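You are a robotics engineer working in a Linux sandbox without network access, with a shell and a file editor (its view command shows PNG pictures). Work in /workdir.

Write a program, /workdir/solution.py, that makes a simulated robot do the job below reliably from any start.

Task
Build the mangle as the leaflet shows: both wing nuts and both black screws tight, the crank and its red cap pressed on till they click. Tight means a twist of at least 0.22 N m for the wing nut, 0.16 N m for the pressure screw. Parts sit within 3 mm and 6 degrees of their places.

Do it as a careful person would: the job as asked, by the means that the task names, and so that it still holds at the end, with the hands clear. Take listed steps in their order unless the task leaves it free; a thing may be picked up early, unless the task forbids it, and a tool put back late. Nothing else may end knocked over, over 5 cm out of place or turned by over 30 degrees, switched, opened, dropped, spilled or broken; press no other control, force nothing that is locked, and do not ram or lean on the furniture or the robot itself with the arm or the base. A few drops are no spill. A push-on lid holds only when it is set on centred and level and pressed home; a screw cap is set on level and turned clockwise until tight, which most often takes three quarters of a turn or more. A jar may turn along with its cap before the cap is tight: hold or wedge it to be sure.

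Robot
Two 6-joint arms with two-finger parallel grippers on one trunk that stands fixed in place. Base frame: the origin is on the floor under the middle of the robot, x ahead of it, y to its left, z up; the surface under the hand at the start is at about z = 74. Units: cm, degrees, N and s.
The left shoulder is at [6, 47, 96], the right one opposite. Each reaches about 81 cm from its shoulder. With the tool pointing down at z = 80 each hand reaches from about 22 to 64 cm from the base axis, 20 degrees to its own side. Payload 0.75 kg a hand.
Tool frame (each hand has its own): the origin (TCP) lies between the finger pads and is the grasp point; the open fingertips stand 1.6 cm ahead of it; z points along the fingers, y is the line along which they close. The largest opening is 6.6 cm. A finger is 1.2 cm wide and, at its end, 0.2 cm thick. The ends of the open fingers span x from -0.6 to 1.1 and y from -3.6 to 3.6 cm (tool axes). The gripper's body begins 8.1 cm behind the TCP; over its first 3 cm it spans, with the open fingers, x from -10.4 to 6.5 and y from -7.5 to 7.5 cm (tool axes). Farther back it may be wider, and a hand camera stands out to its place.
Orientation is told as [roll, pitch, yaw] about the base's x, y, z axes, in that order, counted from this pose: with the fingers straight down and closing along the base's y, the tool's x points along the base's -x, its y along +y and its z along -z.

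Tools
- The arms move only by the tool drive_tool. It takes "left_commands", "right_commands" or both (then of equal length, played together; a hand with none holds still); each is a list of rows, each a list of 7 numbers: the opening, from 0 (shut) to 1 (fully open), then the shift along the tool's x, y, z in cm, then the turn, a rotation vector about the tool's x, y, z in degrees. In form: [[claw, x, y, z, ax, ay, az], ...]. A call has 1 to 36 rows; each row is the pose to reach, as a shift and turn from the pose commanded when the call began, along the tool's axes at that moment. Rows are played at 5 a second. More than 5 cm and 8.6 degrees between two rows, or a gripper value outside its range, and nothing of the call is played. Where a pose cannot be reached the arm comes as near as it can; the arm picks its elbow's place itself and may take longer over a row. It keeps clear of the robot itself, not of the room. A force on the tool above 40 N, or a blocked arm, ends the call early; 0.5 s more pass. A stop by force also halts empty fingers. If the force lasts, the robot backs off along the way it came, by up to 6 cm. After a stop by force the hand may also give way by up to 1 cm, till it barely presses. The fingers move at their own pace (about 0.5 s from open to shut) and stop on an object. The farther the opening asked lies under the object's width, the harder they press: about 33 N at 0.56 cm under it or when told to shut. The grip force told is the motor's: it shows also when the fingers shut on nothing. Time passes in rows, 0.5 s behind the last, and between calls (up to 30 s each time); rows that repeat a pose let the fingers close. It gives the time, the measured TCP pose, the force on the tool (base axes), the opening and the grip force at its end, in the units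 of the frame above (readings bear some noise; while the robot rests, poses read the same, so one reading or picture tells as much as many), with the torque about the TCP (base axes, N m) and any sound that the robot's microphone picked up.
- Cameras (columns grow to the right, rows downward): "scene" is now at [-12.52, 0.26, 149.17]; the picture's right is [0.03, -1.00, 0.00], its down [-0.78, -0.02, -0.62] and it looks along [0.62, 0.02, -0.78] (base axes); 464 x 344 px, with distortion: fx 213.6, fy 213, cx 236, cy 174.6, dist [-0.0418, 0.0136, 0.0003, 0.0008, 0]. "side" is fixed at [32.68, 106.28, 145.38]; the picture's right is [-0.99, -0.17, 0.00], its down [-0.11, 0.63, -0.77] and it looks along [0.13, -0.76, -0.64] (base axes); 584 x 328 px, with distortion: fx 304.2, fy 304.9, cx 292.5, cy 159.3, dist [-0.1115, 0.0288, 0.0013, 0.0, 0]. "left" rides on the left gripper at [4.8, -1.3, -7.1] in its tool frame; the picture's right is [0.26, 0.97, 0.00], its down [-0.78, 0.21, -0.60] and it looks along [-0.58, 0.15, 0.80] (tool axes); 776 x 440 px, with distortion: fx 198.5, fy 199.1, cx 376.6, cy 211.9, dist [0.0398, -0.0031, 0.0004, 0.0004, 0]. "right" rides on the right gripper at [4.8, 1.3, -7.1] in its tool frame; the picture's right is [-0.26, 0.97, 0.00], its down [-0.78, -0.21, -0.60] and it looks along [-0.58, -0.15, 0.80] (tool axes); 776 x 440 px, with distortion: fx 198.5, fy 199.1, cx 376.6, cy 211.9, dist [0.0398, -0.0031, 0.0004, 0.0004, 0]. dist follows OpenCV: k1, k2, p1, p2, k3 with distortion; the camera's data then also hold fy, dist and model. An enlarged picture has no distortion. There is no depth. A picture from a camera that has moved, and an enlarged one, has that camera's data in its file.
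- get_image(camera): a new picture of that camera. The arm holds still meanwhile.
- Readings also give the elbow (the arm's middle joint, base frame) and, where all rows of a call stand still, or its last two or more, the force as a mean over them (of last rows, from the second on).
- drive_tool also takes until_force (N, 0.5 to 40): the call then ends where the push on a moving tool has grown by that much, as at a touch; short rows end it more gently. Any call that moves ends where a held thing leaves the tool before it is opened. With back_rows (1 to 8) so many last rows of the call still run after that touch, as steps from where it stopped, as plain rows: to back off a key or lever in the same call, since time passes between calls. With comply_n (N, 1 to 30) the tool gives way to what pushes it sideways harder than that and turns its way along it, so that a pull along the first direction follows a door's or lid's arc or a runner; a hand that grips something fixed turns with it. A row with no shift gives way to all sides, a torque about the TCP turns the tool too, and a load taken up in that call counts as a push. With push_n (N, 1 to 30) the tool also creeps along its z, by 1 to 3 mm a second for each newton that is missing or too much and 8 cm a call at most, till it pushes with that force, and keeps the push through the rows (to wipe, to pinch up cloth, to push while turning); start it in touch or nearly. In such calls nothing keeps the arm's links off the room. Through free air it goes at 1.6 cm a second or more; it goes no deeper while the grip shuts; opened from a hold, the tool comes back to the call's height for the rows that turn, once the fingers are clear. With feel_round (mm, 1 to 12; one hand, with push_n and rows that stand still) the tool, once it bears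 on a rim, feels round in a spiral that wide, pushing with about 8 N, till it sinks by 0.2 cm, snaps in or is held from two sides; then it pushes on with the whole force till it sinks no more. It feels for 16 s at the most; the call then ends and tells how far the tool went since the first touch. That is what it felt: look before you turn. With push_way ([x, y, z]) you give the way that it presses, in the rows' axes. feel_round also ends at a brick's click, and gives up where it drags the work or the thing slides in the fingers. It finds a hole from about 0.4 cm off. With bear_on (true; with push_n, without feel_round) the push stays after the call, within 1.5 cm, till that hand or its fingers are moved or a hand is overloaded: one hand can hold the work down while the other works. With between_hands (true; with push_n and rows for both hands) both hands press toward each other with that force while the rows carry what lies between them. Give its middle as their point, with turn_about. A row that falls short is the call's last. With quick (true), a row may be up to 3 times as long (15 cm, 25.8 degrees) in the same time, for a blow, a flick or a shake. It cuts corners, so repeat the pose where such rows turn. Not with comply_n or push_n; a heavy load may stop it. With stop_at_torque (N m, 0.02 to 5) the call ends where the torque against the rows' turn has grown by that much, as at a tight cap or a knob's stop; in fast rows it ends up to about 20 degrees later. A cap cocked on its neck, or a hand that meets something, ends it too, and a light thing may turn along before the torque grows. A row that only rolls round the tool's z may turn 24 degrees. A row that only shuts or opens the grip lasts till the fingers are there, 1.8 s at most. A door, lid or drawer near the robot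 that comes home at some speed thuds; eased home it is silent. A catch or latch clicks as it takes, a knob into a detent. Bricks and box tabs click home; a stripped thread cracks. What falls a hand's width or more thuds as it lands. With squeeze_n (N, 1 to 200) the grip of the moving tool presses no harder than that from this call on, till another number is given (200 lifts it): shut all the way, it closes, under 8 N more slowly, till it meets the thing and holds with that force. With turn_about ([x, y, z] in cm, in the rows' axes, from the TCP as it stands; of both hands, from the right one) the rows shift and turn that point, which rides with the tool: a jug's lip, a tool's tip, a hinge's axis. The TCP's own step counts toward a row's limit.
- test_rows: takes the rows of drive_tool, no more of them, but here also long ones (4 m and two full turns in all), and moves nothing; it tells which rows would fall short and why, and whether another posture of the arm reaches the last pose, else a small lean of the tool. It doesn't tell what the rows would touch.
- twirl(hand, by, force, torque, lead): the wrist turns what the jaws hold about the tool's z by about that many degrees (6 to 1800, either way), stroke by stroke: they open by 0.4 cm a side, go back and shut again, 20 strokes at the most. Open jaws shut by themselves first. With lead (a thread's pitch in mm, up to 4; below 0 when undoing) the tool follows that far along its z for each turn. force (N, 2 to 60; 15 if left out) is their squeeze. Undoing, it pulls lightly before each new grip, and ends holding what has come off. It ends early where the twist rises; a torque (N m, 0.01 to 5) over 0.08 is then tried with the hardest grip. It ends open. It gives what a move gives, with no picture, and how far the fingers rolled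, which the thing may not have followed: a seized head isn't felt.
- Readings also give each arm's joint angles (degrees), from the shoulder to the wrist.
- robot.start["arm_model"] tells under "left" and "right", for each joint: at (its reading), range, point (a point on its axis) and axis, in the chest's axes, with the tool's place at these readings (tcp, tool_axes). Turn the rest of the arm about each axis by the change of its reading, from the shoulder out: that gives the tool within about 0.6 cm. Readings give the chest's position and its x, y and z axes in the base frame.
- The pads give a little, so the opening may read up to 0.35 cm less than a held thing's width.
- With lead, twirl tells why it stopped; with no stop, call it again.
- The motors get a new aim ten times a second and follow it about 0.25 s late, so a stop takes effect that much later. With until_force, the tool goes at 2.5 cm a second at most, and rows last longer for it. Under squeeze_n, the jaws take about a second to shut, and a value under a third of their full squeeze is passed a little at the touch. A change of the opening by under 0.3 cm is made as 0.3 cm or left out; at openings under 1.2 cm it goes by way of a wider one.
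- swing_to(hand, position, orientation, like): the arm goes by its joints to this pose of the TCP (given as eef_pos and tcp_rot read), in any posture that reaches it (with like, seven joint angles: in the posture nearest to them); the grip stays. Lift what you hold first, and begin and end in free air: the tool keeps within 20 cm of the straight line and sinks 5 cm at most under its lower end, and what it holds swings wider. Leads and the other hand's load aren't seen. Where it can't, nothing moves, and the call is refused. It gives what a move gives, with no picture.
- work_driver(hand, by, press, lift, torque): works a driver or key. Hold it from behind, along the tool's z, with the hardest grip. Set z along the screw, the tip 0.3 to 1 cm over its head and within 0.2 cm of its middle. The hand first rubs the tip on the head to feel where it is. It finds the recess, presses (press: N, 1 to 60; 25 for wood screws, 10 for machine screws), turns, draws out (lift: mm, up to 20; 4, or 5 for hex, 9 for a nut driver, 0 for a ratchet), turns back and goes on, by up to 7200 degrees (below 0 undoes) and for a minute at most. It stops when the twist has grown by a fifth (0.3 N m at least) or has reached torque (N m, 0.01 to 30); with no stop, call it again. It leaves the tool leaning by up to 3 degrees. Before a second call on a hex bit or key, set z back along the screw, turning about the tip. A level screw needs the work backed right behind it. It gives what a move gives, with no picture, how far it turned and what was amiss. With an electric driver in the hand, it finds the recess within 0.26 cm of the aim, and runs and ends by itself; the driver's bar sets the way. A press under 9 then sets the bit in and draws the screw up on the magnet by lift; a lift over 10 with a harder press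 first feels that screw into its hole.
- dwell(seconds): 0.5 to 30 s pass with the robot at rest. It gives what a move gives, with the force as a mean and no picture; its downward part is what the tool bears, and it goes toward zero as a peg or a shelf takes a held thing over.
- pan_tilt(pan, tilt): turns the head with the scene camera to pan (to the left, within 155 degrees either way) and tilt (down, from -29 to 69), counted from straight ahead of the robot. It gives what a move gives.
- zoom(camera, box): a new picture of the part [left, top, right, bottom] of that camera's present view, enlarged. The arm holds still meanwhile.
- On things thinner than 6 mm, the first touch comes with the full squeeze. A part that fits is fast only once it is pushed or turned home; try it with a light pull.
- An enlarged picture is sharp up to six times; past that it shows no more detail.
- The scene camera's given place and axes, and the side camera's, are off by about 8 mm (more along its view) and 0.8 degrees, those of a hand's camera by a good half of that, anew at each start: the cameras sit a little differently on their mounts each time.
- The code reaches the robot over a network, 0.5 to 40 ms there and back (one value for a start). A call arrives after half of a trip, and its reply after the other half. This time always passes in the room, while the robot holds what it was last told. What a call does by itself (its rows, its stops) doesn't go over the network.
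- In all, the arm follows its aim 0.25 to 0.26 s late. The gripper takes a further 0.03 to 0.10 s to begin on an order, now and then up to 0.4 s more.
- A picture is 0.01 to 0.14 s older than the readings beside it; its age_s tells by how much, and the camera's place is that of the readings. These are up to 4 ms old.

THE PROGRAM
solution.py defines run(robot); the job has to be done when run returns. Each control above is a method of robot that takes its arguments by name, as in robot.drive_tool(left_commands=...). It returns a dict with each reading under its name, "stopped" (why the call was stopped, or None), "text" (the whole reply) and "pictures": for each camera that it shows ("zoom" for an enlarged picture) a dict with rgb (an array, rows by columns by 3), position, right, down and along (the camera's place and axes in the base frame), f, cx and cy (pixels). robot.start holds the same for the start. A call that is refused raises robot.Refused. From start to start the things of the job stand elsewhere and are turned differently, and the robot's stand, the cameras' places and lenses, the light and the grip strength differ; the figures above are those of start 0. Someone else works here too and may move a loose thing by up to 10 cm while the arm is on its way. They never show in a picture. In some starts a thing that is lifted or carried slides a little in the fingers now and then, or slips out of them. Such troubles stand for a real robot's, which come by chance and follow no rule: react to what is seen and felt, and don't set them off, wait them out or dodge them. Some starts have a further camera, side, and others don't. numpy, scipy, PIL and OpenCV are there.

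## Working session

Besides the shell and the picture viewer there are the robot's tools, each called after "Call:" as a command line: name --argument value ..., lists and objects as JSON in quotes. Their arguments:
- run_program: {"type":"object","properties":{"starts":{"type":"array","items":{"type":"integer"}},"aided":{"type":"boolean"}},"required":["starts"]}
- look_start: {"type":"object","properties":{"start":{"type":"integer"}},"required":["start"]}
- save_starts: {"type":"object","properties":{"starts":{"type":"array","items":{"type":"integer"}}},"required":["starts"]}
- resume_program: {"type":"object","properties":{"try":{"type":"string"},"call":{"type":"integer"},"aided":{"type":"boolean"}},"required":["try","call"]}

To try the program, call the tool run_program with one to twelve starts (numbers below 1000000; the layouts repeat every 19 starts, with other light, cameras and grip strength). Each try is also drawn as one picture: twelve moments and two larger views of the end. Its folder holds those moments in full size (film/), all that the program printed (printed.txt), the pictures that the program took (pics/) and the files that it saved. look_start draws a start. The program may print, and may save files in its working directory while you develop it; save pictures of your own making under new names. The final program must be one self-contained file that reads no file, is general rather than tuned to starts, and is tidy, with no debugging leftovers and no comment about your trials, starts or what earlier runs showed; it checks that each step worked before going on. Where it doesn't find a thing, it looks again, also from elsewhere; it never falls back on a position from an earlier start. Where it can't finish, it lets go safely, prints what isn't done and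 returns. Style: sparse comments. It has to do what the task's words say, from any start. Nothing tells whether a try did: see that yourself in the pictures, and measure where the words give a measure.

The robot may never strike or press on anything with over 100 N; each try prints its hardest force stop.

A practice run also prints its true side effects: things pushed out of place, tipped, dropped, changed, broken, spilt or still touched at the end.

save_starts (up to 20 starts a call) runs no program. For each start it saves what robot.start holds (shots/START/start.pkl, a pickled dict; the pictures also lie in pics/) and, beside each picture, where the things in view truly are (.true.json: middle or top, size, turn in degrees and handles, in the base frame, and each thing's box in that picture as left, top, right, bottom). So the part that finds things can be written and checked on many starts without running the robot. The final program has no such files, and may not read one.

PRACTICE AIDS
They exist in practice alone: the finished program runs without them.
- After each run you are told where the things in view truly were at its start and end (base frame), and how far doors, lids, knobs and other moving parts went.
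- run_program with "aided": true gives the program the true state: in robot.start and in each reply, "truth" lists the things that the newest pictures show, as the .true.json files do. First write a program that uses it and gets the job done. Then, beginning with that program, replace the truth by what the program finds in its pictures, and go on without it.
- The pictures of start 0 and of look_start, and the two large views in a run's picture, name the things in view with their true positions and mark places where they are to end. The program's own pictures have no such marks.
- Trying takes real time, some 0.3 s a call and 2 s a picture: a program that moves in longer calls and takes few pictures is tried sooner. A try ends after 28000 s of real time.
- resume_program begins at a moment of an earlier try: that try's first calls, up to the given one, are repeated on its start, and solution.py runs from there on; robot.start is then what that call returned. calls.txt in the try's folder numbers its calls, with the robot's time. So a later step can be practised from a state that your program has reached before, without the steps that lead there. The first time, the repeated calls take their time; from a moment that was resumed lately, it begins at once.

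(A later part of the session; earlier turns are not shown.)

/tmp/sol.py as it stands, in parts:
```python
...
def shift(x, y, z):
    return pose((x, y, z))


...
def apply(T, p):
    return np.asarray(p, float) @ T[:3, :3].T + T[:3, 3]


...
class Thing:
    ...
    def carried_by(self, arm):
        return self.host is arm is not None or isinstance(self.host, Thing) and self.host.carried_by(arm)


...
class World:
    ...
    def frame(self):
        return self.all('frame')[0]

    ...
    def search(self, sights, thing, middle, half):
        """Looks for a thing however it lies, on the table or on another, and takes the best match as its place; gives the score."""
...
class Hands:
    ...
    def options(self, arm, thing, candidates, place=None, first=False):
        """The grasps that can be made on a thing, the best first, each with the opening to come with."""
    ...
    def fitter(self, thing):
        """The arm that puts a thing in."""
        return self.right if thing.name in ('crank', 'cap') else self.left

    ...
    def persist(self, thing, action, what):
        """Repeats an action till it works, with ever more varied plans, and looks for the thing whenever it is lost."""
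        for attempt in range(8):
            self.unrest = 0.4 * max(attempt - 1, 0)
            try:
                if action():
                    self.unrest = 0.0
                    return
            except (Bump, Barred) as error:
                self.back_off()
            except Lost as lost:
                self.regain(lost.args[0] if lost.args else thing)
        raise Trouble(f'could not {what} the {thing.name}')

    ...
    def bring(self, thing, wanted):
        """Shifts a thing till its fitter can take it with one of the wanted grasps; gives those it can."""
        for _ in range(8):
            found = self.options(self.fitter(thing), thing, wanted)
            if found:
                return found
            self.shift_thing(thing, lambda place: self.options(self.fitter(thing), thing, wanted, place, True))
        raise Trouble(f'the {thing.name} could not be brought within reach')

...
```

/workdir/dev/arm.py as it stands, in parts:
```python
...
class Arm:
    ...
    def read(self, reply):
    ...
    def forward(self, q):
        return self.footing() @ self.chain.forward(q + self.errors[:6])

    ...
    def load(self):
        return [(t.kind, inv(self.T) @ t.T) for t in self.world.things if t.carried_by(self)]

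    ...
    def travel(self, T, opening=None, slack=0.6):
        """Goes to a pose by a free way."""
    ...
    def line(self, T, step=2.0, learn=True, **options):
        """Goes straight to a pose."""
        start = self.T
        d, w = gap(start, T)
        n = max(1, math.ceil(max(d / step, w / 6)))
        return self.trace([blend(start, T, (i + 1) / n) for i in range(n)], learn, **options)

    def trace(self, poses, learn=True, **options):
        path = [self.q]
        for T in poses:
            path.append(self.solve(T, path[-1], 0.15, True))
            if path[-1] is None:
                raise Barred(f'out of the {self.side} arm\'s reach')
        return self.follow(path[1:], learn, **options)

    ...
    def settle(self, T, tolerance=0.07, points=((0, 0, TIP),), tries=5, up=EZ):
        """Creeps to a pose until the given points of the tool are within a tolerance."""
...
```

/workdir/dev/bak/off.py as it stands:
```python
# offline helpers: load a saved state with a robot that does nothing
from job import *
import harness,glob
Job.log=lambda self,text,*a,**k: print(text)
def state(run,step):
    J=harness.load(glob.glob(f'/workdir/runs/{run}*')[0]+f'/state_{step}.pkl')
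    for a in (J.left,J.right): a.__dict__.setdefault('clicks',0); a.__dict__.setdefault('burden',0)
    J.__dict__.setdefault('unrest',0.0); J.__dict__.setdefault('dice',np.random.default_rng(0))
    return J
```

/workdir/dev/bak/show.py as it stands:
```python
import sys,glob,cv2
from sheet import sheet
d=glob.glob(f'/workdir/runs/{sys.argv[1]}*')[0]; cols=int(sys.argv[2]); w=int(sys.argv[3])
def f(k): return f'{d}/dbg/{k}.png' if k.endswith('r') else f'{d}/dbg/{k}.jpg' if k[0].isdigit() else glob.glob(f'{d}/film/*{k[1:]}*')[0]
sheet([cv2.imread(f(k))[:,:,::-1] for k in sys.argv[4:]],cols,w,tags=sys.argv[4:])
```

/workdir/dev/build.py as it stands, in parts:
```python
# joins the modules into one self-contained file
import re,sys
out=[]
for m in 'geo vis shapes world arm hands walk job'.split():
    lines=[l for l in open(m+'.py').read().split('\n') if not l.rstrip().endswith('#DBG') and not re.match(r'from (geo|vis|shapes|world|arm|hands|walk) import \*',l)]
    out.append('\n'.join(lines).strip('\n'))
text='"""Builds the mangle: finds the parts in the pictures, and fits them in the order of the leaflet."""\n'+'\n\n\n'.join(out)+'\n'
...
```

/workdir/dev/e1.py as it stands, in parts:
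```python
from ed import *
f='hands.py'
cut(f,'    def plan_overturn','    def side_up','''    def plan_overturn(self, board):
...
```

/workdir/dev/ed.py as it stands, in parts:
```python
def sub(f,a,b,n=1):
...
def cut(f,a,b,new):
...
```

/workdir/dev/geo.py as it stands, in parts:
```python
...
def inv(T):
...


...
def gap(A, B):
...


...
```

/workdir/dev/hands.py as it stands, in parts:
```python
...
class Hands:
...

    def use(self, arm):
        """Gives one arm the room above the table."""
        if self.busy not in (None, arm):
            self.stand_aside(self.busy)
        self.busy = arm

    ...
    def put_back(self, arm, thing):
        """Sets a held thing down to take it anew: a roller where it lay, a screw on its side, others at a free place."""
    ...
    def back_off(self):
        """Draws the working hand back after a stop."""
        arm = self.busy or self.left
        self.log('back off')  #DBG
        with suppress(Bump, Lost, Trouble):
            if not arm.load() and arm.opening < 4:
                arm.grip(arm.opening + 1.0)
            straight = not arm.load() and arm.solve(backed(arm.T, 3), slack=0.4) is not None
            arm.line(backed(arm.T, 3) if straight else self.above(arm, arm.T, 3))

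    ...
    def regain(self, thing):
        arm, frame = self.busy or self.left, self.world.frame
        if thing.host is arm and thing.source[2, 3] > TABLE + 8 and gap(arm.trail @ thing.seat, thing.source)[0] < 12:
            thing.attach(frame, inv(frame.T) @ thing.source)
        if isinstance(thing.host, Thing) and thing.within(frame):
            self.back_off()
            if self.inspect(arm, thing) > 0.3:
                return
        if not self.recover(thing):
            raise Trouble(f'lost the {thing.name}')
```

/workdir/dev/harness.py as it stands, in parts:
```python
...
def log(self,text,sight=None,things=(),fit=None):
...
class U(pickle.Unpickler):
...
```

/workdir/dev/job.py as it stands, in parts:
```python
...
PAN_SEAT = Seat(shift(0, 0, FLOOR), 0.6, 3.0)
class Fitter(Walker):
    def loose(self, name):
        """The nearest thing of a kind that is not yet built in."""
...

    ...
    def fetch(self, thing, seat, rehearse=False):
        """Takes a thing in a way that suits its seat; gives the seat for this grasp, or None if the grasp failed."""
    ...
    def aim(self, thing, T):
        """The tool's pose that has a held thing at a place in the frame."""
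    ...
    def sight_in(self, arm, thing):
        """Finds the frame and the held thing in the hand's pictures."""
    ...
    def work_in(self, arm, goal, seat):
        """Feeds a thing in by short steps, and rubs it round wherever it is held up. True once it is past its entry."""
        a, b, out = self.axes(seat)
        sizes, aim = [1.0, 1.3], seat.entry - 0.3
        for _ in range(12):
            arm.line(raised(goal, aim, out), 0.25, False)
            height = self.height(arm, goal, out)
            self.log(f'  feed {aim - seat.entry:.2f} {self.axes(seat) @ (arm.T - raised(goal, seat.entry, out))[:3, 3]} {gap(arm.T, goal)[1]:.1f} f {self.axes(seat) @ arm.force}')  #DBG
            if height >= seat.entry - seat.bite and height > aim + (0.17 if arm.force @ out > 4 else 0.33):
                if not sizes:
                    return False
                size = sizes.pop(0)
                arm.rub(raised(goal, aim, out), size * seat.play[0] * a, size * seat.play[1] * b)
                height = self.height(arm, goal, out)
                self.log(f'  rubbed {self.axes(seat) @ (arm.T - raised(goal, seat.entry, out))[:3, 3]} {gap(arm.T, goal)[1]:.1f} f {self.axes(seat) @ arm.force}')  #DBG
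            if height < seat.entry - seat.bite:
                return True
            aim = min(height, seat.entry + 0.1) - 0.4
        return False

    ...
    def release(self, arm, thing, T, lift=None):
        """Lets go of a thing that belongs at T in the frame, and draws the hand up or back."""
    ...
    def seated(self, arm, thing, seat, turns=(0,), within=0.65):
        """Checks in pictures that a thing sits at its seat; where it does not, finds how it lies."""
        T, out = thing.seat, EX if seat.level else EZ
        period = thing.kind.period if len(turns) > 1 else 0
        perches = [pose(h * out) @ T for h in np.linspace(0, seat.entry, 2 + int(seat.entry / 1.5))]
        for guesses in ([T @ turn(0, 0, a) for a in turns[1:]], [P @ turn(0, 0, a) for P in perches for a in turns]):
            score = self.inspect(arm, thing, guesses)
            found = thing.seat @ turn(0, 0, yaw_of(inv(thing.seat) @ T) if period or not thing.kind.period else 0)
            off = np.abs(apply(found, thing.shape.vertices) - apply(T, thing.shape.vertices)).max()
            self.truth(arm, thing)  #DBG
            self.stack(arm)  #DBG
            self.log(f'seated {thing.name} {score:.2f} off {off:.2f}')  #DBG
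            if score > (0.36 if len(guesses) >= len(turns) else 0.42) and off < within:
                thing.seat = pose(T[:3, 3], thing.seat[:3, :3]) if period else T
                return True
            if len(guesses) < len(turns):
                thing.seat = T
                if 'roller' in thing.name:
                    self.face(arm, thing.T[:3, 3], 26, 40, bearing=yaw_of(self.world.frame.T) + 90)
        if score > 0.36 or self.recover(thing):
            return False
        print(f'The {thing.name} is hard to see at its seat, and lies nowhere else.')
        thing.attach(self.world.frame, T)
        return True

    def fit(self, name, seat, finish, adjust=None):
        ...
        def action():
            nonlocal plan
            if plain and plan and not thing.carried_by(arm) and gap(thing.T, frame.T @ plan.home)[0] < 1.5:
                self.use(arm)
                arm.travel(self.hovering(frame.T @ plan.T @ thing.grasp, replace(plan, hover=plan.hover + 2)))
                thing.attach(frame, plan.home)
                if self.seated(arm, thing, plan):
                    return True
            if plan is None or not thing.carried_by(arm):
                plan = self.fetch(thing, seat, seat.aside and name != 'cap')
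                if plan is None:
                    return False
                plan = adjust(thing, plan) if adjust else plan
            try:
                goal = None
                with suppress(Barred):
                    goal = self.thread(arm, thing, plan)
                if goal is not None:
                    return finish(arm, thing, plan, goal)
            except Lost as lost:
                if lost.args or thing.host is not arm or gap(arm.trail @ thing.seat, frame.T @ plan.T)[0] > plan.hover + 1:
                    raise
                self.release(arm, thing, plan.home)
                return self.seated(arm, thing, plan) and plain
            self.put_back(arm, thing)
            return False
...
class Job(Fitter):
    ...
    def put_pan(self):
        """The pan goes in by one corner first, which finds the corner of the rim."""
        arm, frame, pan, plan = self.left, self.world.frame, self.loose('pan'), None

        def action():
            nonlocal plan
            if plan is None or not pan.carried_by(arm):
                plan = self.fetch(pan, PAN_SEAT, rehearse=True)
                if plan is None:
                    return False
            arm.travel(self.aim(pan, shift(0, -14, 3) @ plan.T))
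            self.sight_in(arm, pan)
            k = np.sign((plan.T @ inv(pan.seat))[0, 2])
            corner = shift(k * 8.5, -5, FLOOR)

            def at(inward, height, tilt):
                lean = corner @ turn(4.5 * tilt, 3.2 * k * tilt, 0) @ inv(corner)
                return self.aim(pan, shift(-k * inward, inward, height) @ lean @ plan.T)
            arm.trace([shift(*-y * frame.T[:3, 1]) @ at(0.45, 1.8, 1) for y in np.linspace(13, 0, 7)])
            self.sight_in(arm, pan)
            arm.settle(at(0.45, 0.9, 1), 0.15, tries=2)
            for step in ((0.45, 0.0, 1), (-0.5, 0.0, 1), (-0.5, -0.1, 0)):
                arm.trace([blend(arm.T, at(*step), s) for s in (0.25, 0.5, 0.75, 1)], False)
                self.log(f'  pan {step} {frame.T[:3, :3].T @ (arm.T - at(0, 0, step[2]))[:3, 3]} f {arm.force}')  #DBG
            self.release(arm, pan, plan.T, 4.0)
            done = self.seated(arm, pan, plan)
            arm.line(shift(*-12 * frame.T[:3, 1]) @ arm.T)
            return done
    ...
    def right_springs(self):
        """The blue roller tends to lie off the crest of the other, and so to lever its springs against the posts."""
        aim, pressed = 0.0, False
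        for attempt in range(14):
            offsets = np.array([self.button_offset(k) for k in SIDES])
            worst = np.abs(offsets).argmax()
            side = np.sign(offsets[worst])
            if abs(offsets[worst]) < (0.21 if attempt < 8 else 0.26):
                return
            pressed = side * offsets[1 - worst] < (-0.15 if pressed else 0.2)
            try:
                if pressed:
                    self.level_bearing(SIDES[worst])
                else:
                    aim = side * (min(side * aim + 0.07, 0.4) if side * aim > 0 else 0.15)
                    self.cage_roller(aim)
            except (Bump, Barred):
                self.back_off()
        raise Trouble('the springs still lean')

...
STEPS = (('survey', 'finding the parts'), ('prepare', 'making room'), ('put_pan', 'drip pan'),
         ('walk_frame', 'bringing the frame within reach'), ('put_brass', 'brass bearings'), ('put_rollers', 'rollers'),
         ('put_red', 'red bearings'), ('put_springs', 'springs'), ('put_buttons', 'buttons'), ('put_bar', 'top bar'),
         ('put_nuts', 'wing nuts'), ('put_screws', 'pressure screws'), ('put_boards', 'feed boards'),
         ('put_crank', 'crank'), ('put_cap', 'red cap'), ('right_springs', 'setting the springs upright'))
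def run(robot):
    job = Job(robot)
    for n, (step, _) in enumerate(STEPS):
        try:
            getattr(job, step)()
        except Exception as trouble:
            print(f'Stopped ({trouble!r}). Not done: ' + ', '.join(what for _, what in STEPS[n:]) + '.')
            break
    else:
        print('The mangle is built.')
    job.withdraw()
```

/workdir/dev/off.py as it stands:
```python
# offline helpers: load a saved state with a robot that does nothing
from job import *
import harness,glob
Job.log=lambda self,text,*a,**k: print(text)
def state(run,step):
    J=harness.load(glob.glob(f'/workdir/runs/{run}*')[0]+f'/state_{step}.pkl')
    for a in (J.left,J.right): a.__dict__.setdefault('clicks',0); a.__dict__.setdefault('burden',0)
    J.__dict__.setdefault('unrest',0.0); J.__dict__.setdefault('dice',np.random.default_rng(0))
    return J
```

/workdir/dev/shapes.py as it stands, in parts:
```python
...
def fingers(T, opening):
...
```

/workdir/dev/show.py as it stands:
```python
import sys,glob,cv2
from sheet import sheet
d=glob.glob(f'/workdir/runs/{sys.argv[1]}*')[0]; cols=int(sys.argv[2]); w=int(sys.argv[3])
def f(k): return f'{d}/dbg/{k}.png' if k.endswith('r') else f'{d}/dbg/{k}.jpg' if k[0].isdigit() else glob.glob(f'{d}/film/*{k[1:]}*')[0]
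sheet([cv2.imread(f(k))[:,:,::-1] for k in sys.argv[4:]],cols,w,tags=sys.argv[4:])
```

```bash
cd /workdir/dev; head -5 sheet.py; sed -n '1150,1186p' ../runs/078_start101/texts.txt | grep -a "time\|left_eef\|left_tcp\|left_ft\|left_joint a" | cut -c1-300
```

```text
import sys,pickle,cv2,numpy as np
def sheet(ims,cols=2,w=776,out='/workdir/pics/a.png',tags=None):
    o=[]
    for i,im in enumerate(ims):
        im=cv2.resize(im,(w,int(im.shape[0]*w/im.shape[1])),interpolation=cv2.INTER_AREA if im.shape[1]>w else cv2.INTER_CUBIC).copy()
left_eef_pos: [31.5, 14.58, 79.84]
left_tcp_rot: [2.8, -13.7, -94.9]
left_ft_force: [-0.5, 0.5, -1.8]
left_joint angles: [48.0, 22.5, 0.0, 115.2, 15.3, 31.8, -58.9]
#75 drive_tool {} keys=['stopped', 'text', 'time', "left joints allow a turn about the tool's z of", 'chest position', 'chest axes', 'head pan, tilt', 'pictures']
time: 139.5
left_eef_pos: [38.05, 23.18, 80.8]
left_tcp_rot: [2.2, -12.1, -107.6]
left_ft_force: [-1.7, 1.1, -0.4]
left_joint angles: [31.1, 22.2, 0.0, 112.8, 17.1, 41.3, -88.8]
```

View /tmp/v.png

```text
The path /tmp/v.png does not exist. Please provide a valid path.
```

View /workdir/pics/a.png

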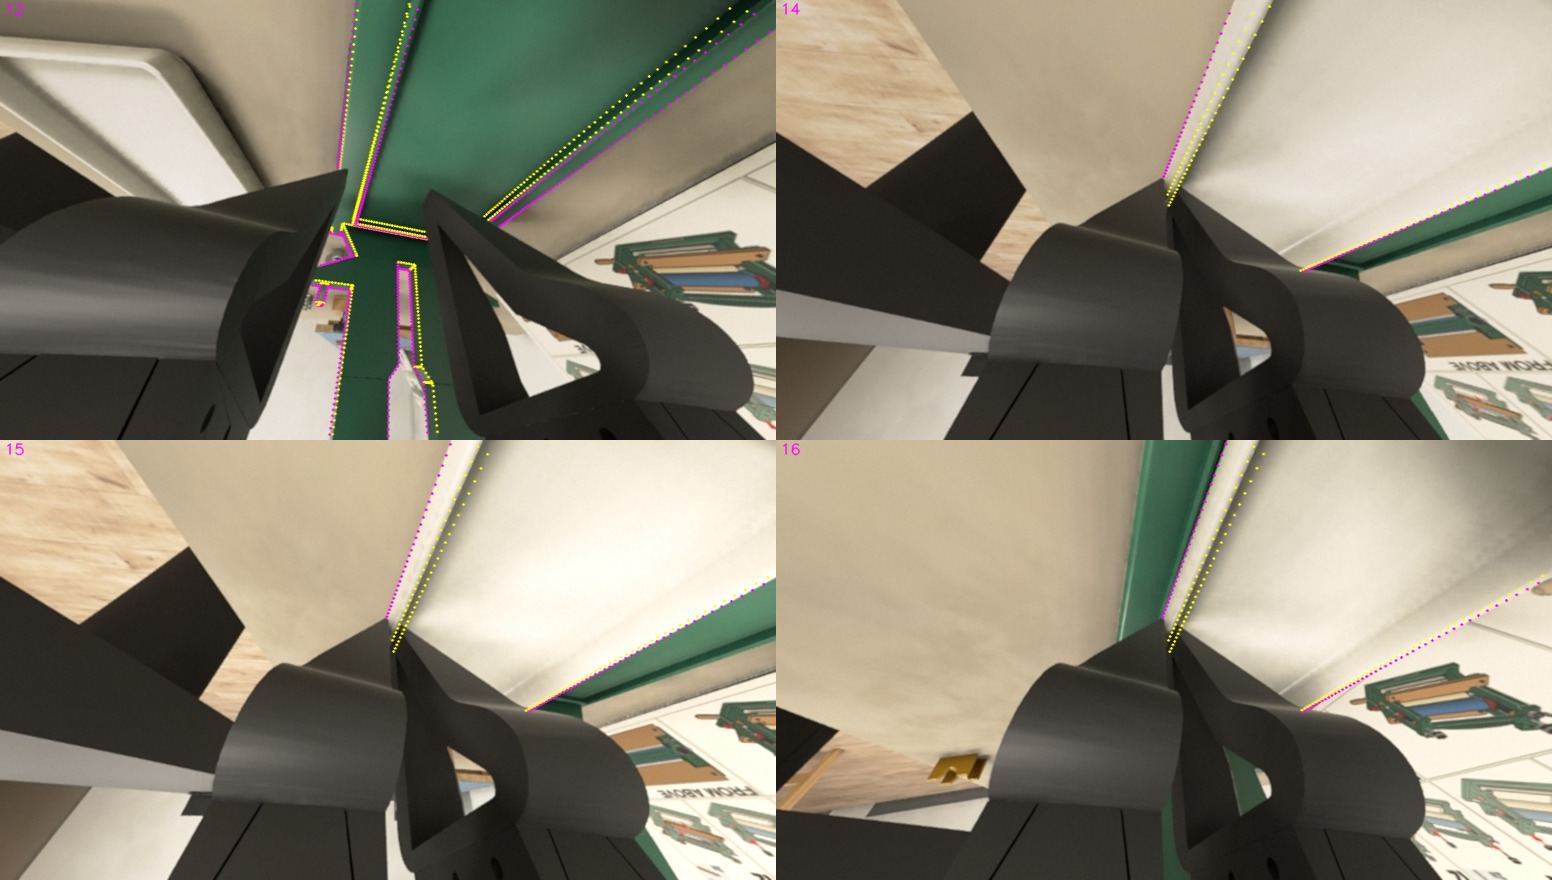

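```bash
cd /workdir/dev; python - <<'E'
import glob,re
from collections import Counter
C=Counter();N=Counter()
for d in sorted(glob.glob('/workdir/runs/0[67]*')):
    try: L=open(d+'/log.txt').read().split('\n')
    except: continue
    if d.split('/')[-1][:3]<'066': continue
    pend=[]
    for i,l in enumerate(L):
        if 'passed its limit' in l or 'blocked' in l:
            prev=next(x for x in L[i-1::-1] if not x.startswith(' [') and x.strip())
            pend.append((re.search(r'row \d+',l)[0] if 'row' in l else '',re.search(r'at (\d+) N',l)[1] if ' N' in l else '',re.sub(r'\[.*?\] ','',prev,1)[:34]))
        m=re.search(r'=== saved (\w+)',l)
        if m:
            N[m[1]]+=1
            if pend: C[m[1]]+=1; print(d.split('/')[-1],m[1],pend)
            pend=[]
    if pend: print(d.split('/')[-1],'END',pend)
print({k:(C[k],N[k]) for k in N})
E
```

```text
071_start2 d4 [('row 3', '40', 'spot button 0.44 edges 0.43 <39>'), ('row 3', '40', 'spot button 0.74 edges 0.67 <40>')]
073_start8 END [('row 1', '45', 'spot board 0.76 edges 0.67 <30>')]
075_start3 END [('row 1', '40', '  drive_tool stopped=INJECTED: the')]
078_start101 put_pan [('row 6', '41', 'holds pan 0.66 [-0.    0.04 -0.   '), ('row 3', '40', '  pan (-0.5, 0.0, 1) [-0.25  0.68 ')]
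{'survey': (0, 46), 'prepare': (0, 36), 'put_pan': (1, 36), 'walk_frame': (0, 36), 'put_brass': (0, 27), 'put_rollers': (0, 27), 'put_red': (0, 21), 'put_springs': (0, 20), 'put_buttons': (0, 20), 'put_bar': (0, 19), 'put_nuts': (0, 19), 'd0': (0, 2), 'd1': (0, 4), 'd2': (0, 4), 'd4': (1, 3), 'd5': (0, 4), 'd6': (0, 4), 'd7': (0, 4), 'd8': (0, 4), 'd9': (0, 4), 'd10': (0, 3), 'd11': (0, 3), 'd3': (0, 1), 'put_screws': (0, 16), 'put_boards': (0, 16), 'put_crank': (0, 14), 'put_cap': (0, 13), 'right_springs': (0, 13)}<stdin>:12: DeprecationWarning: 'count' is passed as positional argument
```

```bash
cd /workdir/dev; sed -n 1,200p harness.py | grep -n "def log" -A32; cat drive.py
```

```text
40:def log(self,text,sight=None,things=(),fit=None):
41-    tag=''
42-    if sight is not None:
43-        K[0]+=1; tag=f' <{K[0]}>'; back=inv(sight.camera); items=[]
44-        for t in things:
45-            X=fit.T if fit is not None and t is things[0] else back@t.T
46-            items.append((t.shape,X,self.world.screens(sight,[t,*t.merged])))
47-        cv2.imwrite(f'dbg/{K[0]}.jpg',draw(sight.view,items,False)[:,:,::-1],[1,92])
48-        cv2.imwrite(f'dbg/{K[0]}r.png',sight.view.rgb[:,:,::-1])
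49-        v=sight.view
50-        P(open(f'dbg/{K[0]}.pkl','wb')).dump(dict(text=text,view={k:getattr(v,k,None) for k in ('f','c','dist','told','tint','level')},camera=sight.camera,lens=sight.lens,items=items,names=[t.name for t in things],priors=[back@t.T for t in things]))
51-    LOG.write(f'[{self.robot.n} {self.robot.t:.0f}s] {text}{tag}\n'); LOG.flush()
52-class P(pickle.Pickler):
53-    def persistent_id(s,o):
54-        if type(o).__name__ not in ('Kind','Shape'): return None
55-        from shapes import KINDS
56-        for k,v in KINDS.items():
57-            if o is v: return ('kind',k)
58-            if o is v.shape: return ('shape',k)
59-        import shapes
60-        for i,v in enumerate(shapes.FINGERS+[shapes.TOPPED_FRAME]):
61-            if o is v: return ('other',i)
62-class U(pickle.Unpickler):
63-    def persistent_load(s,p):
64-        from shapes import KINDS
65-        import shapes
66-        if p[0]=='other': return (shapes.FINGERS+[shapes.TOPPED_FRAME])[p[1]]
67-        return KINDS[p[1]] if p[0]=='kind' else KINDS[p[1]].shape
68-def save(job,name):
69-    for a in (job.left,job.right):
70-        a.reply={k:v for k,v in a.reply.items() if k!='pictures'}
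71-        for k in ('smooth','chroma','light','rgb'): a.lens.__dict__.pop(k,None)
72-    P(open(f'state_{name}.pkl','wb')).dump(job); log(job,f'=== saved {name} at call {job.robot.n}')
# usage: drive.py [RUN STATE] -> writes a development solution.py; prints the call to resume at
import sys,re,glob
STEPS='survey prepare put_pan walk_frame put_brass put_rollers put_red put_springs put_buttons put_bar put_nuts put_screws put_boards put_crank put_cap right_springs'.split()
state=None; steps=STEPS
a=sys.argv[1:]
P=([float(x[1:]) for x in a if x[0]=='%']+[0])[0]; a=[x for x in a if x[0]!='%']
until=[x[1:] for x in a if x[0]==':']; a=[x for x in a if x[0]!=':']
if a:
    d=glob.glob(f'/workdir/runs/{a[0]}*')[0]; state=f'{d}/state_{a[1]}.pkl'; steps=STEPS[STEPS.index(a[1])+1:]
    print(d.split('/')[-1],re.search(f'saved {a[1]} at call (\\d+)',open(d+'/log.txt').read())[1])
if until: steps=steps[:steps.index(until[0])+1]
open('/workdir/solution.py','w').write(f'''import sys; sys.path.insert(0,'/workdir/dev')
from job import *
import harness
@harness.guard
def run(robot):
    J=harness.begin(robot,Job,{state!r})
    harness.drops(robot,{P})
    try:
        for step in {steps!r}:
            getattr(J,step)(); J.save(step)
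    except Exception:
        harness.failed(); J.withdraw()
    else:
        if step=='right_springs': J.withdraw()
''')
```

```bash
cd /workdir/dev; python - <<'E'
import glob,json,numpy as np
for run in ('077_start100','077_start101'):
    print(run)
    for f in sorted(glob.glob(f'/workdir/runs/{run}/pics/*.json'))[:75]:
        n=int(f.split('/')[-1][:3])
        if 55<n<175:
            d=json.load(open(f)); print(f.split('/')[-1][:-5],np.round(d['position'],1).tolist(),end=' | ')
    print()
E
sed -n 70,100p ../runs/077_start100/calls.txt | tr '\n' '|'
```

```text
077_start100
058_left [30.7, 11.1, 101.2] | 060_left [14.5, 9.6, 93.8] | 063_zoom [31.6, 20.4, 94.0] | 076_left [39.0, 64.2, 101.7] | 079_left [43.8, 66.6, 100.7] | 081_left [29.7, 59.0, 93.8] | 084_zoom [34.6, 67.3, 93.6] | 093_left [40.4, 67.8, 86.2] | 101_zoom [50.2, -33.2, 94.2] | 114_right [28.7, 3.4, 86.6] | 123_left [50.9, 14.3, 86.6] | 126_zoom [27.8, 25.3, 91.1] | 140_left [26.3, 14.7, 99.4] | 142_left [34.7, 9.8, 98.1] | 145_left [20.5, 8.4, 91.3] | 147_left [51.0, 14.5, 86.6] | 150_zoom [31.9, 24.2, 91.0] | 161_left [29.4, 13.8, 98.7] | 163_left [39.2, 8.9, 98.1] | 165_left [25.1, 7.6, 91.3] | 168_left [51.0, 14.6, 86.6] | 170_zoom [37.8, 23.8, 91.0] | 
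077_start101
059_zoom [54.0, -34.2, 88.4] | 070_right [30.0, 4.0, 84.2] | 080_left [52.5, 26.4, 86.8] | 082_zoom [30.9, 30.4, 90.8] | 086_left [29.7, 20.7, 98.4] | 088_left [34.6, 5.5, 97.5] | 091_left [24.3, -6.7, 91.1] | 093_left [51.5, 13.2, 86.4] | 096_zoom [32.0, 19.8, 93.3] | 1007_right [36.1, 5.4, 101.9] | 1008_zoom [36.1, 5.4, 101.9] | 1012_left [40.5, 6.7, 109.1] | 1059_left [51.8, 17.5, 94.8] | 1061_zoom [39.4, 54.7, 93.8] | 1069_left [51.6, 16.9, 95.2] | 106_left [38.0, 16.4, 85.9] | 1072_left [50.1, 17.1, 91.4] | 1080_left [51.6, 17.0, 97.8] | 1081_left [51.6, 17.0, 97.8] | 1083_left [29.2, 27.3, 94.9] | 1085_zoom [47.2, 62.2, 94.1] | 1095_left [29.4, 27.5, 95.0] | 1098_left [32.7, 27.0, 92.0] | 1107_left [29.7, 27.3, 97.9] | 1109_left [29.6, 27.3, 97.9] | 1112_right [40.4, -5.6, 80.1] | 1114_right [48.3, -14.3, 89.5] | 111_left [37.6, 13.7, 82.9] | 1124_right [40.4, -5.7, 80.1] | 1125_right [40.4, -5.7, 80.1] | 1126_zoom [40.4, -5.7, 80.1] | 1129_right [38.0, -3.1, 79.0] | 1142_right [38.2, -3.1, 79.0] | 1152_right [38.1, -3.1, 79.6] | 1171_zoom [51.6, -1.5, 89.1] | 117_left [37.6, 13.6, 81.8] | 1181_right [38.3, -5.6, 82.8] | 1182_zoom [38.3, -5.6, 82.8] | 1183_zoom [38.3, -5.6, 82.8] | 1186_zoom [38.3, -2.7, 80.7] | 1203_left [41.5, 52.5, 96.0] | 1204_zoom [41.6, 52.5, 96.0] | 1207_right [38.3, -6.6, 96.0] | 1208_zoom [38.3, -6.6, 96.0] | 1212_left [40.6, 27.5, 102.9] | 1220_left [41.7, 52.9, 96.2] | 1221_zoom [41.7, 52.9, 96.1] | 1224_right [38.1, -6.5, 96.3] | 1225_zoom [38.2, -6.5, 96.3] | 1228_left [40.4, 27.7, 102.9] | 1236_left [41.6, 52.5, 96.0] | 1237_zoom [41.5, 52.5, 95.9] | 
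70 121.6 s drive_tool|71 122.9 s drive_tool|72 123.6 s drive_tool|73 124.8 s drive_tool|74 125.8 s drive_tool|75 126.7 s drive_tool|76 126.7 s get_image|77 127.9 s drive_tool|78 129.0 s drive_tool|79 129.9 s drive_tool|80 131.1 s drive_tool|81 134.6 s drive_tool|82 136.9 s drive_tool|83 136.9 s zoom|84 138.4 s drive_tool|85 139.3 s drive_tool|86 140.0 s drive_tool|87 141.1 s drive_tool|88 141.8 s drive_tool|89 142.6 s drive_tool|90 143.3 s drive_tool|91 144.1 s drive_tool|92 145.0 s drive_tool|93 150.4 s drive_tool|94 150.4 s get_image|95 151.4 s drive_tool|96 152.6 s drive_tool|97 153.4 s drive_tool|98 154.3 s drive_tool|99 155.4 s drive_tool|100 159.6 s drive_tool|
```

```bash
cd /workdir/dev; cat > t75.py <<'E'
from off import *
np.set_printoptions(precision=2,suppress=True,linewidth=200)
J=state('078_start101','prepare'); w=J.world; frame=w.frame; arm=J.left
print('errors',arm.errors, 'after', state('078_start101','put_pan').left.errors)
for t in w.things:
    p=apply(inv(frame.T)@t.T,t.kind.cloud)
    if np.abs(p[:,:2]).min(0).max()<25: print(t.name,p.min(0),p.max(0))
for q in ([31.1,22.2,112.8,17.1,41.3,-88.8],[31.3,34.3,97.6,10.1,48.0,-83.7],[31.3,29.5,96.8,9.3,52.1,-82.6]):
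    T=inv(frame.T)@arm.forward(np.array(q)); print(T[:3,3],T[:3,2],T[:3,1])
pan=J.loose('pan')
for n in (12,14,15,16,17,18):
    d=harness.U(open(f'/workdir/runs/078_start101/dbg/{n}.pkl','rb')).load()
    T=inv(frame.T)@d['camera']@inv(d['lens']); X=inv(frame.T)@d['camera']@d['items'][0][1]
    print(n,d['names'],'tool',T[:3,3],T[:3,2],'thing',X[:3,3],X[:3,2],X[:3,0])
E
python t75.py; python show.py 078_start101 2 776 14r 15r 16r 17r
```

```text
errors [-0.66 -0.22 -0.22  3.7   1.44  0.91  0.68  0.28 -0.06 -0.19  0.23  0.37] after [-0.73 -0.21 -0.19  3.79  1.46  0.67  0.8   0.18 -0.   -0.23  0.25  0.41]
frame [-12.17  -8.6    0.41] [12.17  8.6  19.63]
blue roller [-30.54 -23.51   0.79] [-20.99   0.09   4.81]
pan [23.26  9.78 -0.  ] [40.27 19.86  1.98]
drive roller [-24.46 -20.94   0.79] [-13.9    5.38   4.81]
rack [-31.98 -17.73  -0.  ] [-15.69  -1.32   1.8 ]
red bearing [23.   -1.66 -0.  ] [26.27  2.63  3.4 ]
red bearing [ 20.71 -15.09   0.  ] [ 23.55 -11.02   3.4 ]
cap [18.28  0.52 -0.  ] [20.43  2.67  1.4 ]
brass bearing [ 23.99 -23.78  -0.  ] [ 27.16 -19.54   2.2 ]
wing nut [18.16 -7.61 -0.  ] [19.77 -4.39  1.95]
wing nut [24.53 -6.94  0.  ] [26.16 -3.65  1.95]
[  0.38 -19.03   7.09] [ 0.26 -0.   -0.97] [0. 1. 0.]
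[  0.75 -14.43   3.86] [ 0.18 -0.06 -0.98] [ 0.03  1.   -0.06]
[  0.86 -14.01   7.89] [ 0.18 -0.04 -0.98] [ 0.03  1.   -0.03]
12 ['frame'] tool [ 0.11 -4.56  7.21] [ 0.27  0.   -0.96] thing [-0.03 -0.01 -0.  ] [0. 0. 1.] [1. 0. 0.]
14 ['pan'] tool [  0.38 -18.88   7.18] [ 0.26 -0.   -0.97] thing [  0.27 -13.98   4.85] [-0.  0.  1.] [-1.    0.01 -0.  ]
15 ['pan'] tool [  0.38 -18.63   7.48] [ 0.26  0.02 -0.96] thing [  0.5  -13.85   5.37] [-0.09  0.05  0.99] [-1.   -0.   -0.09]
16 ['pan'] tool [-0.37 -4.68  5.43] [ 0.12  0.15 -0.98] thing [-0.5   0.33  3.96] [ 0.05 -0.07  1.  ] [-1.    0.    0.05]
17 ['pan'] tool [  0.32 -18.75   6.76] [ 0.18  0.09 -0.98] thing [  0.27 -13.82   5.04] [-0.01 -0.02  1.  ] [-1.    0.   -0.01]
18 ['pan'] tool [-0.44 -4.62  5.31] [ 0.12  0.14 -0.98] thing [-0.57  0.39  3.87] [ 0.06 -0.07  1.  ] [-1.    0.01  0.06]
```

```bash
cd /workdir/dev; cp job.py bak/job_078.py; cp hands.py bak/hands_078.py; python - <<'E'
from ed import *
cut('job.py','''        arm, frame, pan, plan = self.left, self.world.frame, self.loose('pan'), None
''','''            self.sight_in(arm, pan)
            k = np.sign''','''        arm, frame, pan = self.left, self.world.frame, self.loose('pan')

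        def action():
            if pan.carried_by(arm):
                x, y, _ = apply(inv(frame.T), pan.T[:3, 3])
                if abs(x) < 4 and -14 < y < 4:
                    arm.line(shift(*-(y + 14) * frame.T[:3, 1]) @ arm.T)
                self.put_back(arm, pan)
                self.regain(frame)
            plan = self.fetch(pan, PAN_SEAT, rehearse=True)
            if plan is None:
                return False
            arm.travel(self.aim(pan, shift(0, -14, 3) @ plan.T))
''')
sub('job.py','''            arm.trace([shift(*-y * frame.T[:3, 1]) @ at(0.45, 1.8, 1) for y in np.linspace(13, 0, 7)])
''','''            for y in (14.5, 11.5, 8.5, 4.5, 0):
                goal = shift(*-y * frame.T[:3, 1]) @ at(0.3 if y else 0.45, 2.2, 1)
                arm.line(goal, 1.0)
                self.log(f'  pan in {y} {frame.T[:3, :3].T @ (arm.T - goal)[:3, 3]} {gap(arm.T, goal)[1]:.1f} f {arm.force}')  #DBG
                if gap(arm.T, goal)[0] > 1.5:
                    raise Bump
                arm.settle(goal, 0.3, tries=1)
''')
sub('hands.py','''    def use(self, arm):
        """Gives one arm''','''    def tell(self, text):
        print(f'{max(self.left.reply["time"], self.right.reply["time"]):5.0f} s  {text}')

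    def use(self, arm):
        """Gives one arm''')
sub('hands.py','''        self.log('back off')  #DBG
''','''        self.log('back off')  #DBG
        self.tell(f'The {arm.side} hand backs off.')
''')
sub('hands.py','''        arm, frame = self.busy or self.left, self.world.frame
        if thing.host is arm and''','''        arm, frame = self.busy or self.left, self.world.frame
        self.tell(f'The {thing.name} has slipped from the fingers.' if thing.host is arm else f'Looking for the {thing.name}.')
        for other in [t for t in self.world.things if t.host is arm and t is not thing]:
            self.put_back(arm, other)
        if thing.host is arm and''')
sub('job.py','''    for n, (step, _) in enumerate(STEPS):
        try:
            getattr(job, step)()
''','''    for n, (step, name) in enumerate(STEPS):
        try:
            getattr(job, step)()
            job.tell(f'Done: {name}.')
''')
sub('job.py',"        print(f'The {thing.name} is hard to see at its seat, and lies nowhere else.')","        self.tell(f'The {thing.name} is hard to see at its seat, and lies nowhere else.')")
E
sed -n '/def put_pan/,/HOLLOW_PAN/p' job.py; cat ed.py; grep -n "class Bump\|class Lost\|class Barred\|class Trouble" -A2 *.py | grep -v "^t\|old"; sed -n 1,39p harness.py; sed -n 72,140p harness.py
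```

```text
    def put_pan(self):
        """The pan goes in by one corner first, which finds the corner of the rim."""
        arm, frame, pan = self.left, self.world.frame, self.loose('pan')

        def action():
            if pan.carried_by(arm):
                x, y, _ = apply(inv(frame.T), pan.T[:3, 3])
                if abs(x) < 4 and -14 < y < 4:
                    arm.line(shift(*-(y + 14) * frame.T[:3, 1]) @ arm.T)
                self.put_back(arm, pan)
                self.regain(frame)
            plan = self.fetch(pan, PAN_SEAT, rehearse=True)
            if plan is None:
                return False
            arm.travel(self.aim(pan, shift(0, -14, 3) @ plan.T))
            self.sight_in(arm, pan)
            k = np.sign((plan.T @ inv(pan.seat))[0, 2])
            corner = shift(k * 8.5, -5, FLOOR)

            def at(inward, height, tilt):
                lean = corner @ turn(4.5 * tilt, 3.2 * k * tilt, 0) @ inv(corner)
                return self.aim(pan, shift(-k * inward, inward, height) @ lean @ plan.T)
            for y in (14.5, 11.5, 8.5, 4.5, 0):
                goal = shift(*-y * frame.T[:3, 1]) @ at(0.3 if y else 0.45, 2.2, 1)
                arm.line(goal, 1.0)
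                self.log(f'  pan in {y} {frame.T[:3, :3].T @ (arm.T - goal)[:3, 3]} {gap(arm.T, goal)[1]:.1f} f {arm.force}')  #DBG
                if gap(arm.T, goal)[0] > 1.5:
                    raise Bump
                arm.settle(goal, 0.3, tries=1)
            self.sight_in(arm, pan)
            arm.settle(at(0.45, 0.9, 1), 0.15, tries=2)
            for step in ((0.45, 0.0, 1), (-0.5, 0.0, 1), (-0.5, -0.1, 0)):
                arm.trace([blend(arm.T, at(*step), s) for s in (0.25, 0.5, 0.75, 1)], False)
                self.log(f'  pan {step} {frame.T[:3, :3].T @ (arm.T - at(0, 0, step[2]))[:3, 3]} f {arm.force}')  #DBG
            self.release(arm, pan, plan.T, 4.0)
            done = self.seated(arm, pan, plan)
            arm.line(shift(*-12 * frame.T[:3, 1]) @ arm.T)
            return done
        self.persist(pan, action, 'put in')
        pan.shape = HOLLOW_PAN
def sub(f,a,b,n=1):
    s=open(f).read(); assert s.count(a)>=1,(f,a); open(f,'w').write(s.replace(a,b) if n==0 else s.replace(a,b,n))
def cut(f,a,b,new):
    s=open(f).read(); i=s.index(a); j=s.index(b,i+1) if b else len(s); open(f,'w').write(s[:i]+new+s[j:])
world.py:13:class Trouble(Exception):
world.py-14-    pass
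world.py-15-
--
world.py:17:class Lost(Exception):
world.py-18-    """A thing has left the hand, or is not where it was."""
world.py-19-
--
world.py:21:class Bump(Exception):
world.py-22-    """An arm has been stopped on its way."""
world.py-23-
--
world.py:25:class Barred(Trouble):
world.py-26-    """An arm cannot get where it is to go."""
world.py-27-
# development harness: counts calls, saves states for resume_program, saves debug pictures
import pickle,sys,json,os,traceback
from pfit import draw
from geo import *
np.set_printoptions(precision=2,suppress=True,linewidth=200)
class Proxy:
    def __init__(s,r,n=0): s._r=r; s.n=n; s.start=r.start; s.Refused=r.Refused; s.t=r.start['time']
    def __getattr__(s,k):
        if k.startswith('_'): raise AttributeError(k)
        f=getattr(s._r,k)
        def call(**kw):
            fell=False
            key=f'{DOOM[0]}_commands'
            if key in kw:
                rows=kw[key]
                if rows[-1][0]>0: DOOM[0]=None
                elif len(rows)>DOOM[1]:
                    rows=[list(x) for x in rows[:DOOM[1]+3]]
                    for x in rows[DOOM[1]:]: x[0]=min(DOOM[2],1.0)
                    kw[key]=rows; fell=True; DOOM[0]=None
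                else: DOOM[1]-=len(rows)+2
                DOOM[1]=max(DOOM[1],0)
            s.n+=1; r=f(**kw); s.t=r.get('time',s.t)
            if fell: r=dict(r); r['stopped']='INJECTED: the held thing left the tool'
            if r.get('stopped') and 'torque' not in r['stopped'] or 'heard' in r: LOG.write(f"  [{s.n}] {k} stopped={r.get('stopped')} heard={r.get('heard')}\n"); LOG.flush()
            with open('texts.txt','a') as o: o.write(f"#{s.n} {k} { {a:b for a,b in kw.items() if 'commands' not in a} } keys={[a for a in r if not a.startswith(('left_','right_'))]}\n{r.get('text')}\n")
            return r
        return call
    def __getstate__(s): return {'n':s.n}
    def __setstate__(s,d): s.__dict__.update(d)
LOG=None; K=[0]; DOOM=[None,0,0]
def drops(robot,p,names=None,lo=1,hi=20):
    import world
    rng=np.random.default_rng(int(abs(robot.start['left_eef_pos'][0])*1000)+int(time.time())); old=world.Thing.attach; seen=set()
    def attach(t,host,seat):
        old(t,host,seat)
        if hasattr(host,'side') and id(t) not in seen and (names is None or t.name in names) and rng.random()<p:
            seen.add(id(t)); DOOM[:]=[host.side,int(rng.integers(lo,hi)),(host.opening+1.5)/6.6]
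    world.Thing.attach=attach
    P(open(f'state_{name}.pkl','wb')).dump(job); log(job,f'=== saved {name} at call {job.robot.n}')
def load(f): return U(open(f,'rb')).load()
def begin(robot,cls,state=None):
    global LOG
    LOG=open('log.txt','w'); os.makedirs('dbg',exist_ok=True); cls.log=log; cls.save=save
    if state:
        job=load(state)
        for t in job.world.things:
            t.__dict__.setdefault('merged',[]); t.__dict__.setdefault('grasp',None); t.__dict__.setdefault('source',None); t.__dict__.setdefault('width',0)
            if t.name=='screw' and t.host is not None and getattr(t.host,'name','')=='block': t.seat[2,3]=0.6
        job.__dict__.setdefault('unrest',0.0); job.__dict__.setdefault('dice',np.random.default_rng(0))
        job.robot.__init__(robot,job.robot.n)
        for a in (job.left,job.right): a.__dict__.setdefault('clicks',0); a.__dict__.setdefault('burden',0); a.__dict__.setdefault('trail',a.command); a.read(robot.start)
        return job
    return cls(Proxy(robot))

def failed():
    tb=traceback.format_exc(); LOG.write(tb); LOG.flush(); print(tb[-120:])
def guard(f):
    def run(robot):
        t0=time.time()
        try: f(robot)
        except Exception:
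            tb=traceback.format_exc(); LOG.write(tb); LOG.flush(); print(tb[-120:])
        import resource; u=resource.getrusage(resource.RUSAGE_SELF); print('real',round(time.time()-t0),'cpu',round(u.ru_utime),'MB',u.ru_maxrss//1000)
    return run

def report(items):
    F=[x for x in items if 'frame' in x['name']]
    if not F: return ''
    F=F[0]; R=rot((0,0,F['yaw'])); out=[]
    for x in items:
        p=R.T@(np.array(x['centre'])-F['centre'])
        if np.abs(p[:2]).max()<16 and x is not F: out.append(f"{x['name'][:14]} {p[0]:.2f} {p[1]:.2f} {x['centre'][2]-74:.2f} t{x['tilt']}")
    return f"frame {F['centre']} {F['yaw']} | "+' | '.join(out)
```

```bash
cd /workdir/dev; python - <<'E'
from ed import *
sub('job.py','''                    raise
                self.release(arm, thing, plan.home)''','''                    raise
                self.tell(f'The {name} has slipped from the fingers at its seat.')
                self.release(arm, thing, plan.home)''')
sub('hands.py','''        for _ in range(8):
            found = self.options(self.fitter(thing)''','''        for _ in range(12):
            found = self.options(self.fitter(thing)''')
sub('hands.py','for attempt in range(8):\n            self.unrest = 0.4 * max(attempt - 1, 0)','for attempt in range(11):\n            self.unrest = 0.4 * min(max(attempt - 1, 0), 5)')
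sub('job.py','for attempt in range(14):','for attempt in range(18):')
E
python build.py /tmp/sol.py; python -c "import ast;ast.parse(open('/tmp/sol.py').read())"; wc -l /tmp/sol.py; python drive.py; cat ../solution.py; free -m
```

```text
3060 lines
3059 /tmp/sol.py
import sys; sys.path.insert(0,'/workdir/dev')
from job import *
import harness
@harness.guard
def run(robot):
    J=harness.begin(robot,Job,None)
    harness.drops(robot,0)
    try:
        for step in ['survey', 'prepare', 'put_pan', 'walk_frame', 'put_brass', 'put_rollers', 'put_red', 'put_springs', 'put_buttons', 'put_bar', 'put_nuts', 'put_screws', 'put_boards', 'put_crank', 'put_cap', 'right_springs']:
            getattr(J,step)(); J.save(step)
    except Exception:
        harness.failed(); J.withdraw()
    else:
        if step=='right_springs': J.withdraw()
               total        used        free      shared  buff/cache   available
Mem:            3984         423        3549          13         269        3560
Swap:              0           0           0
```

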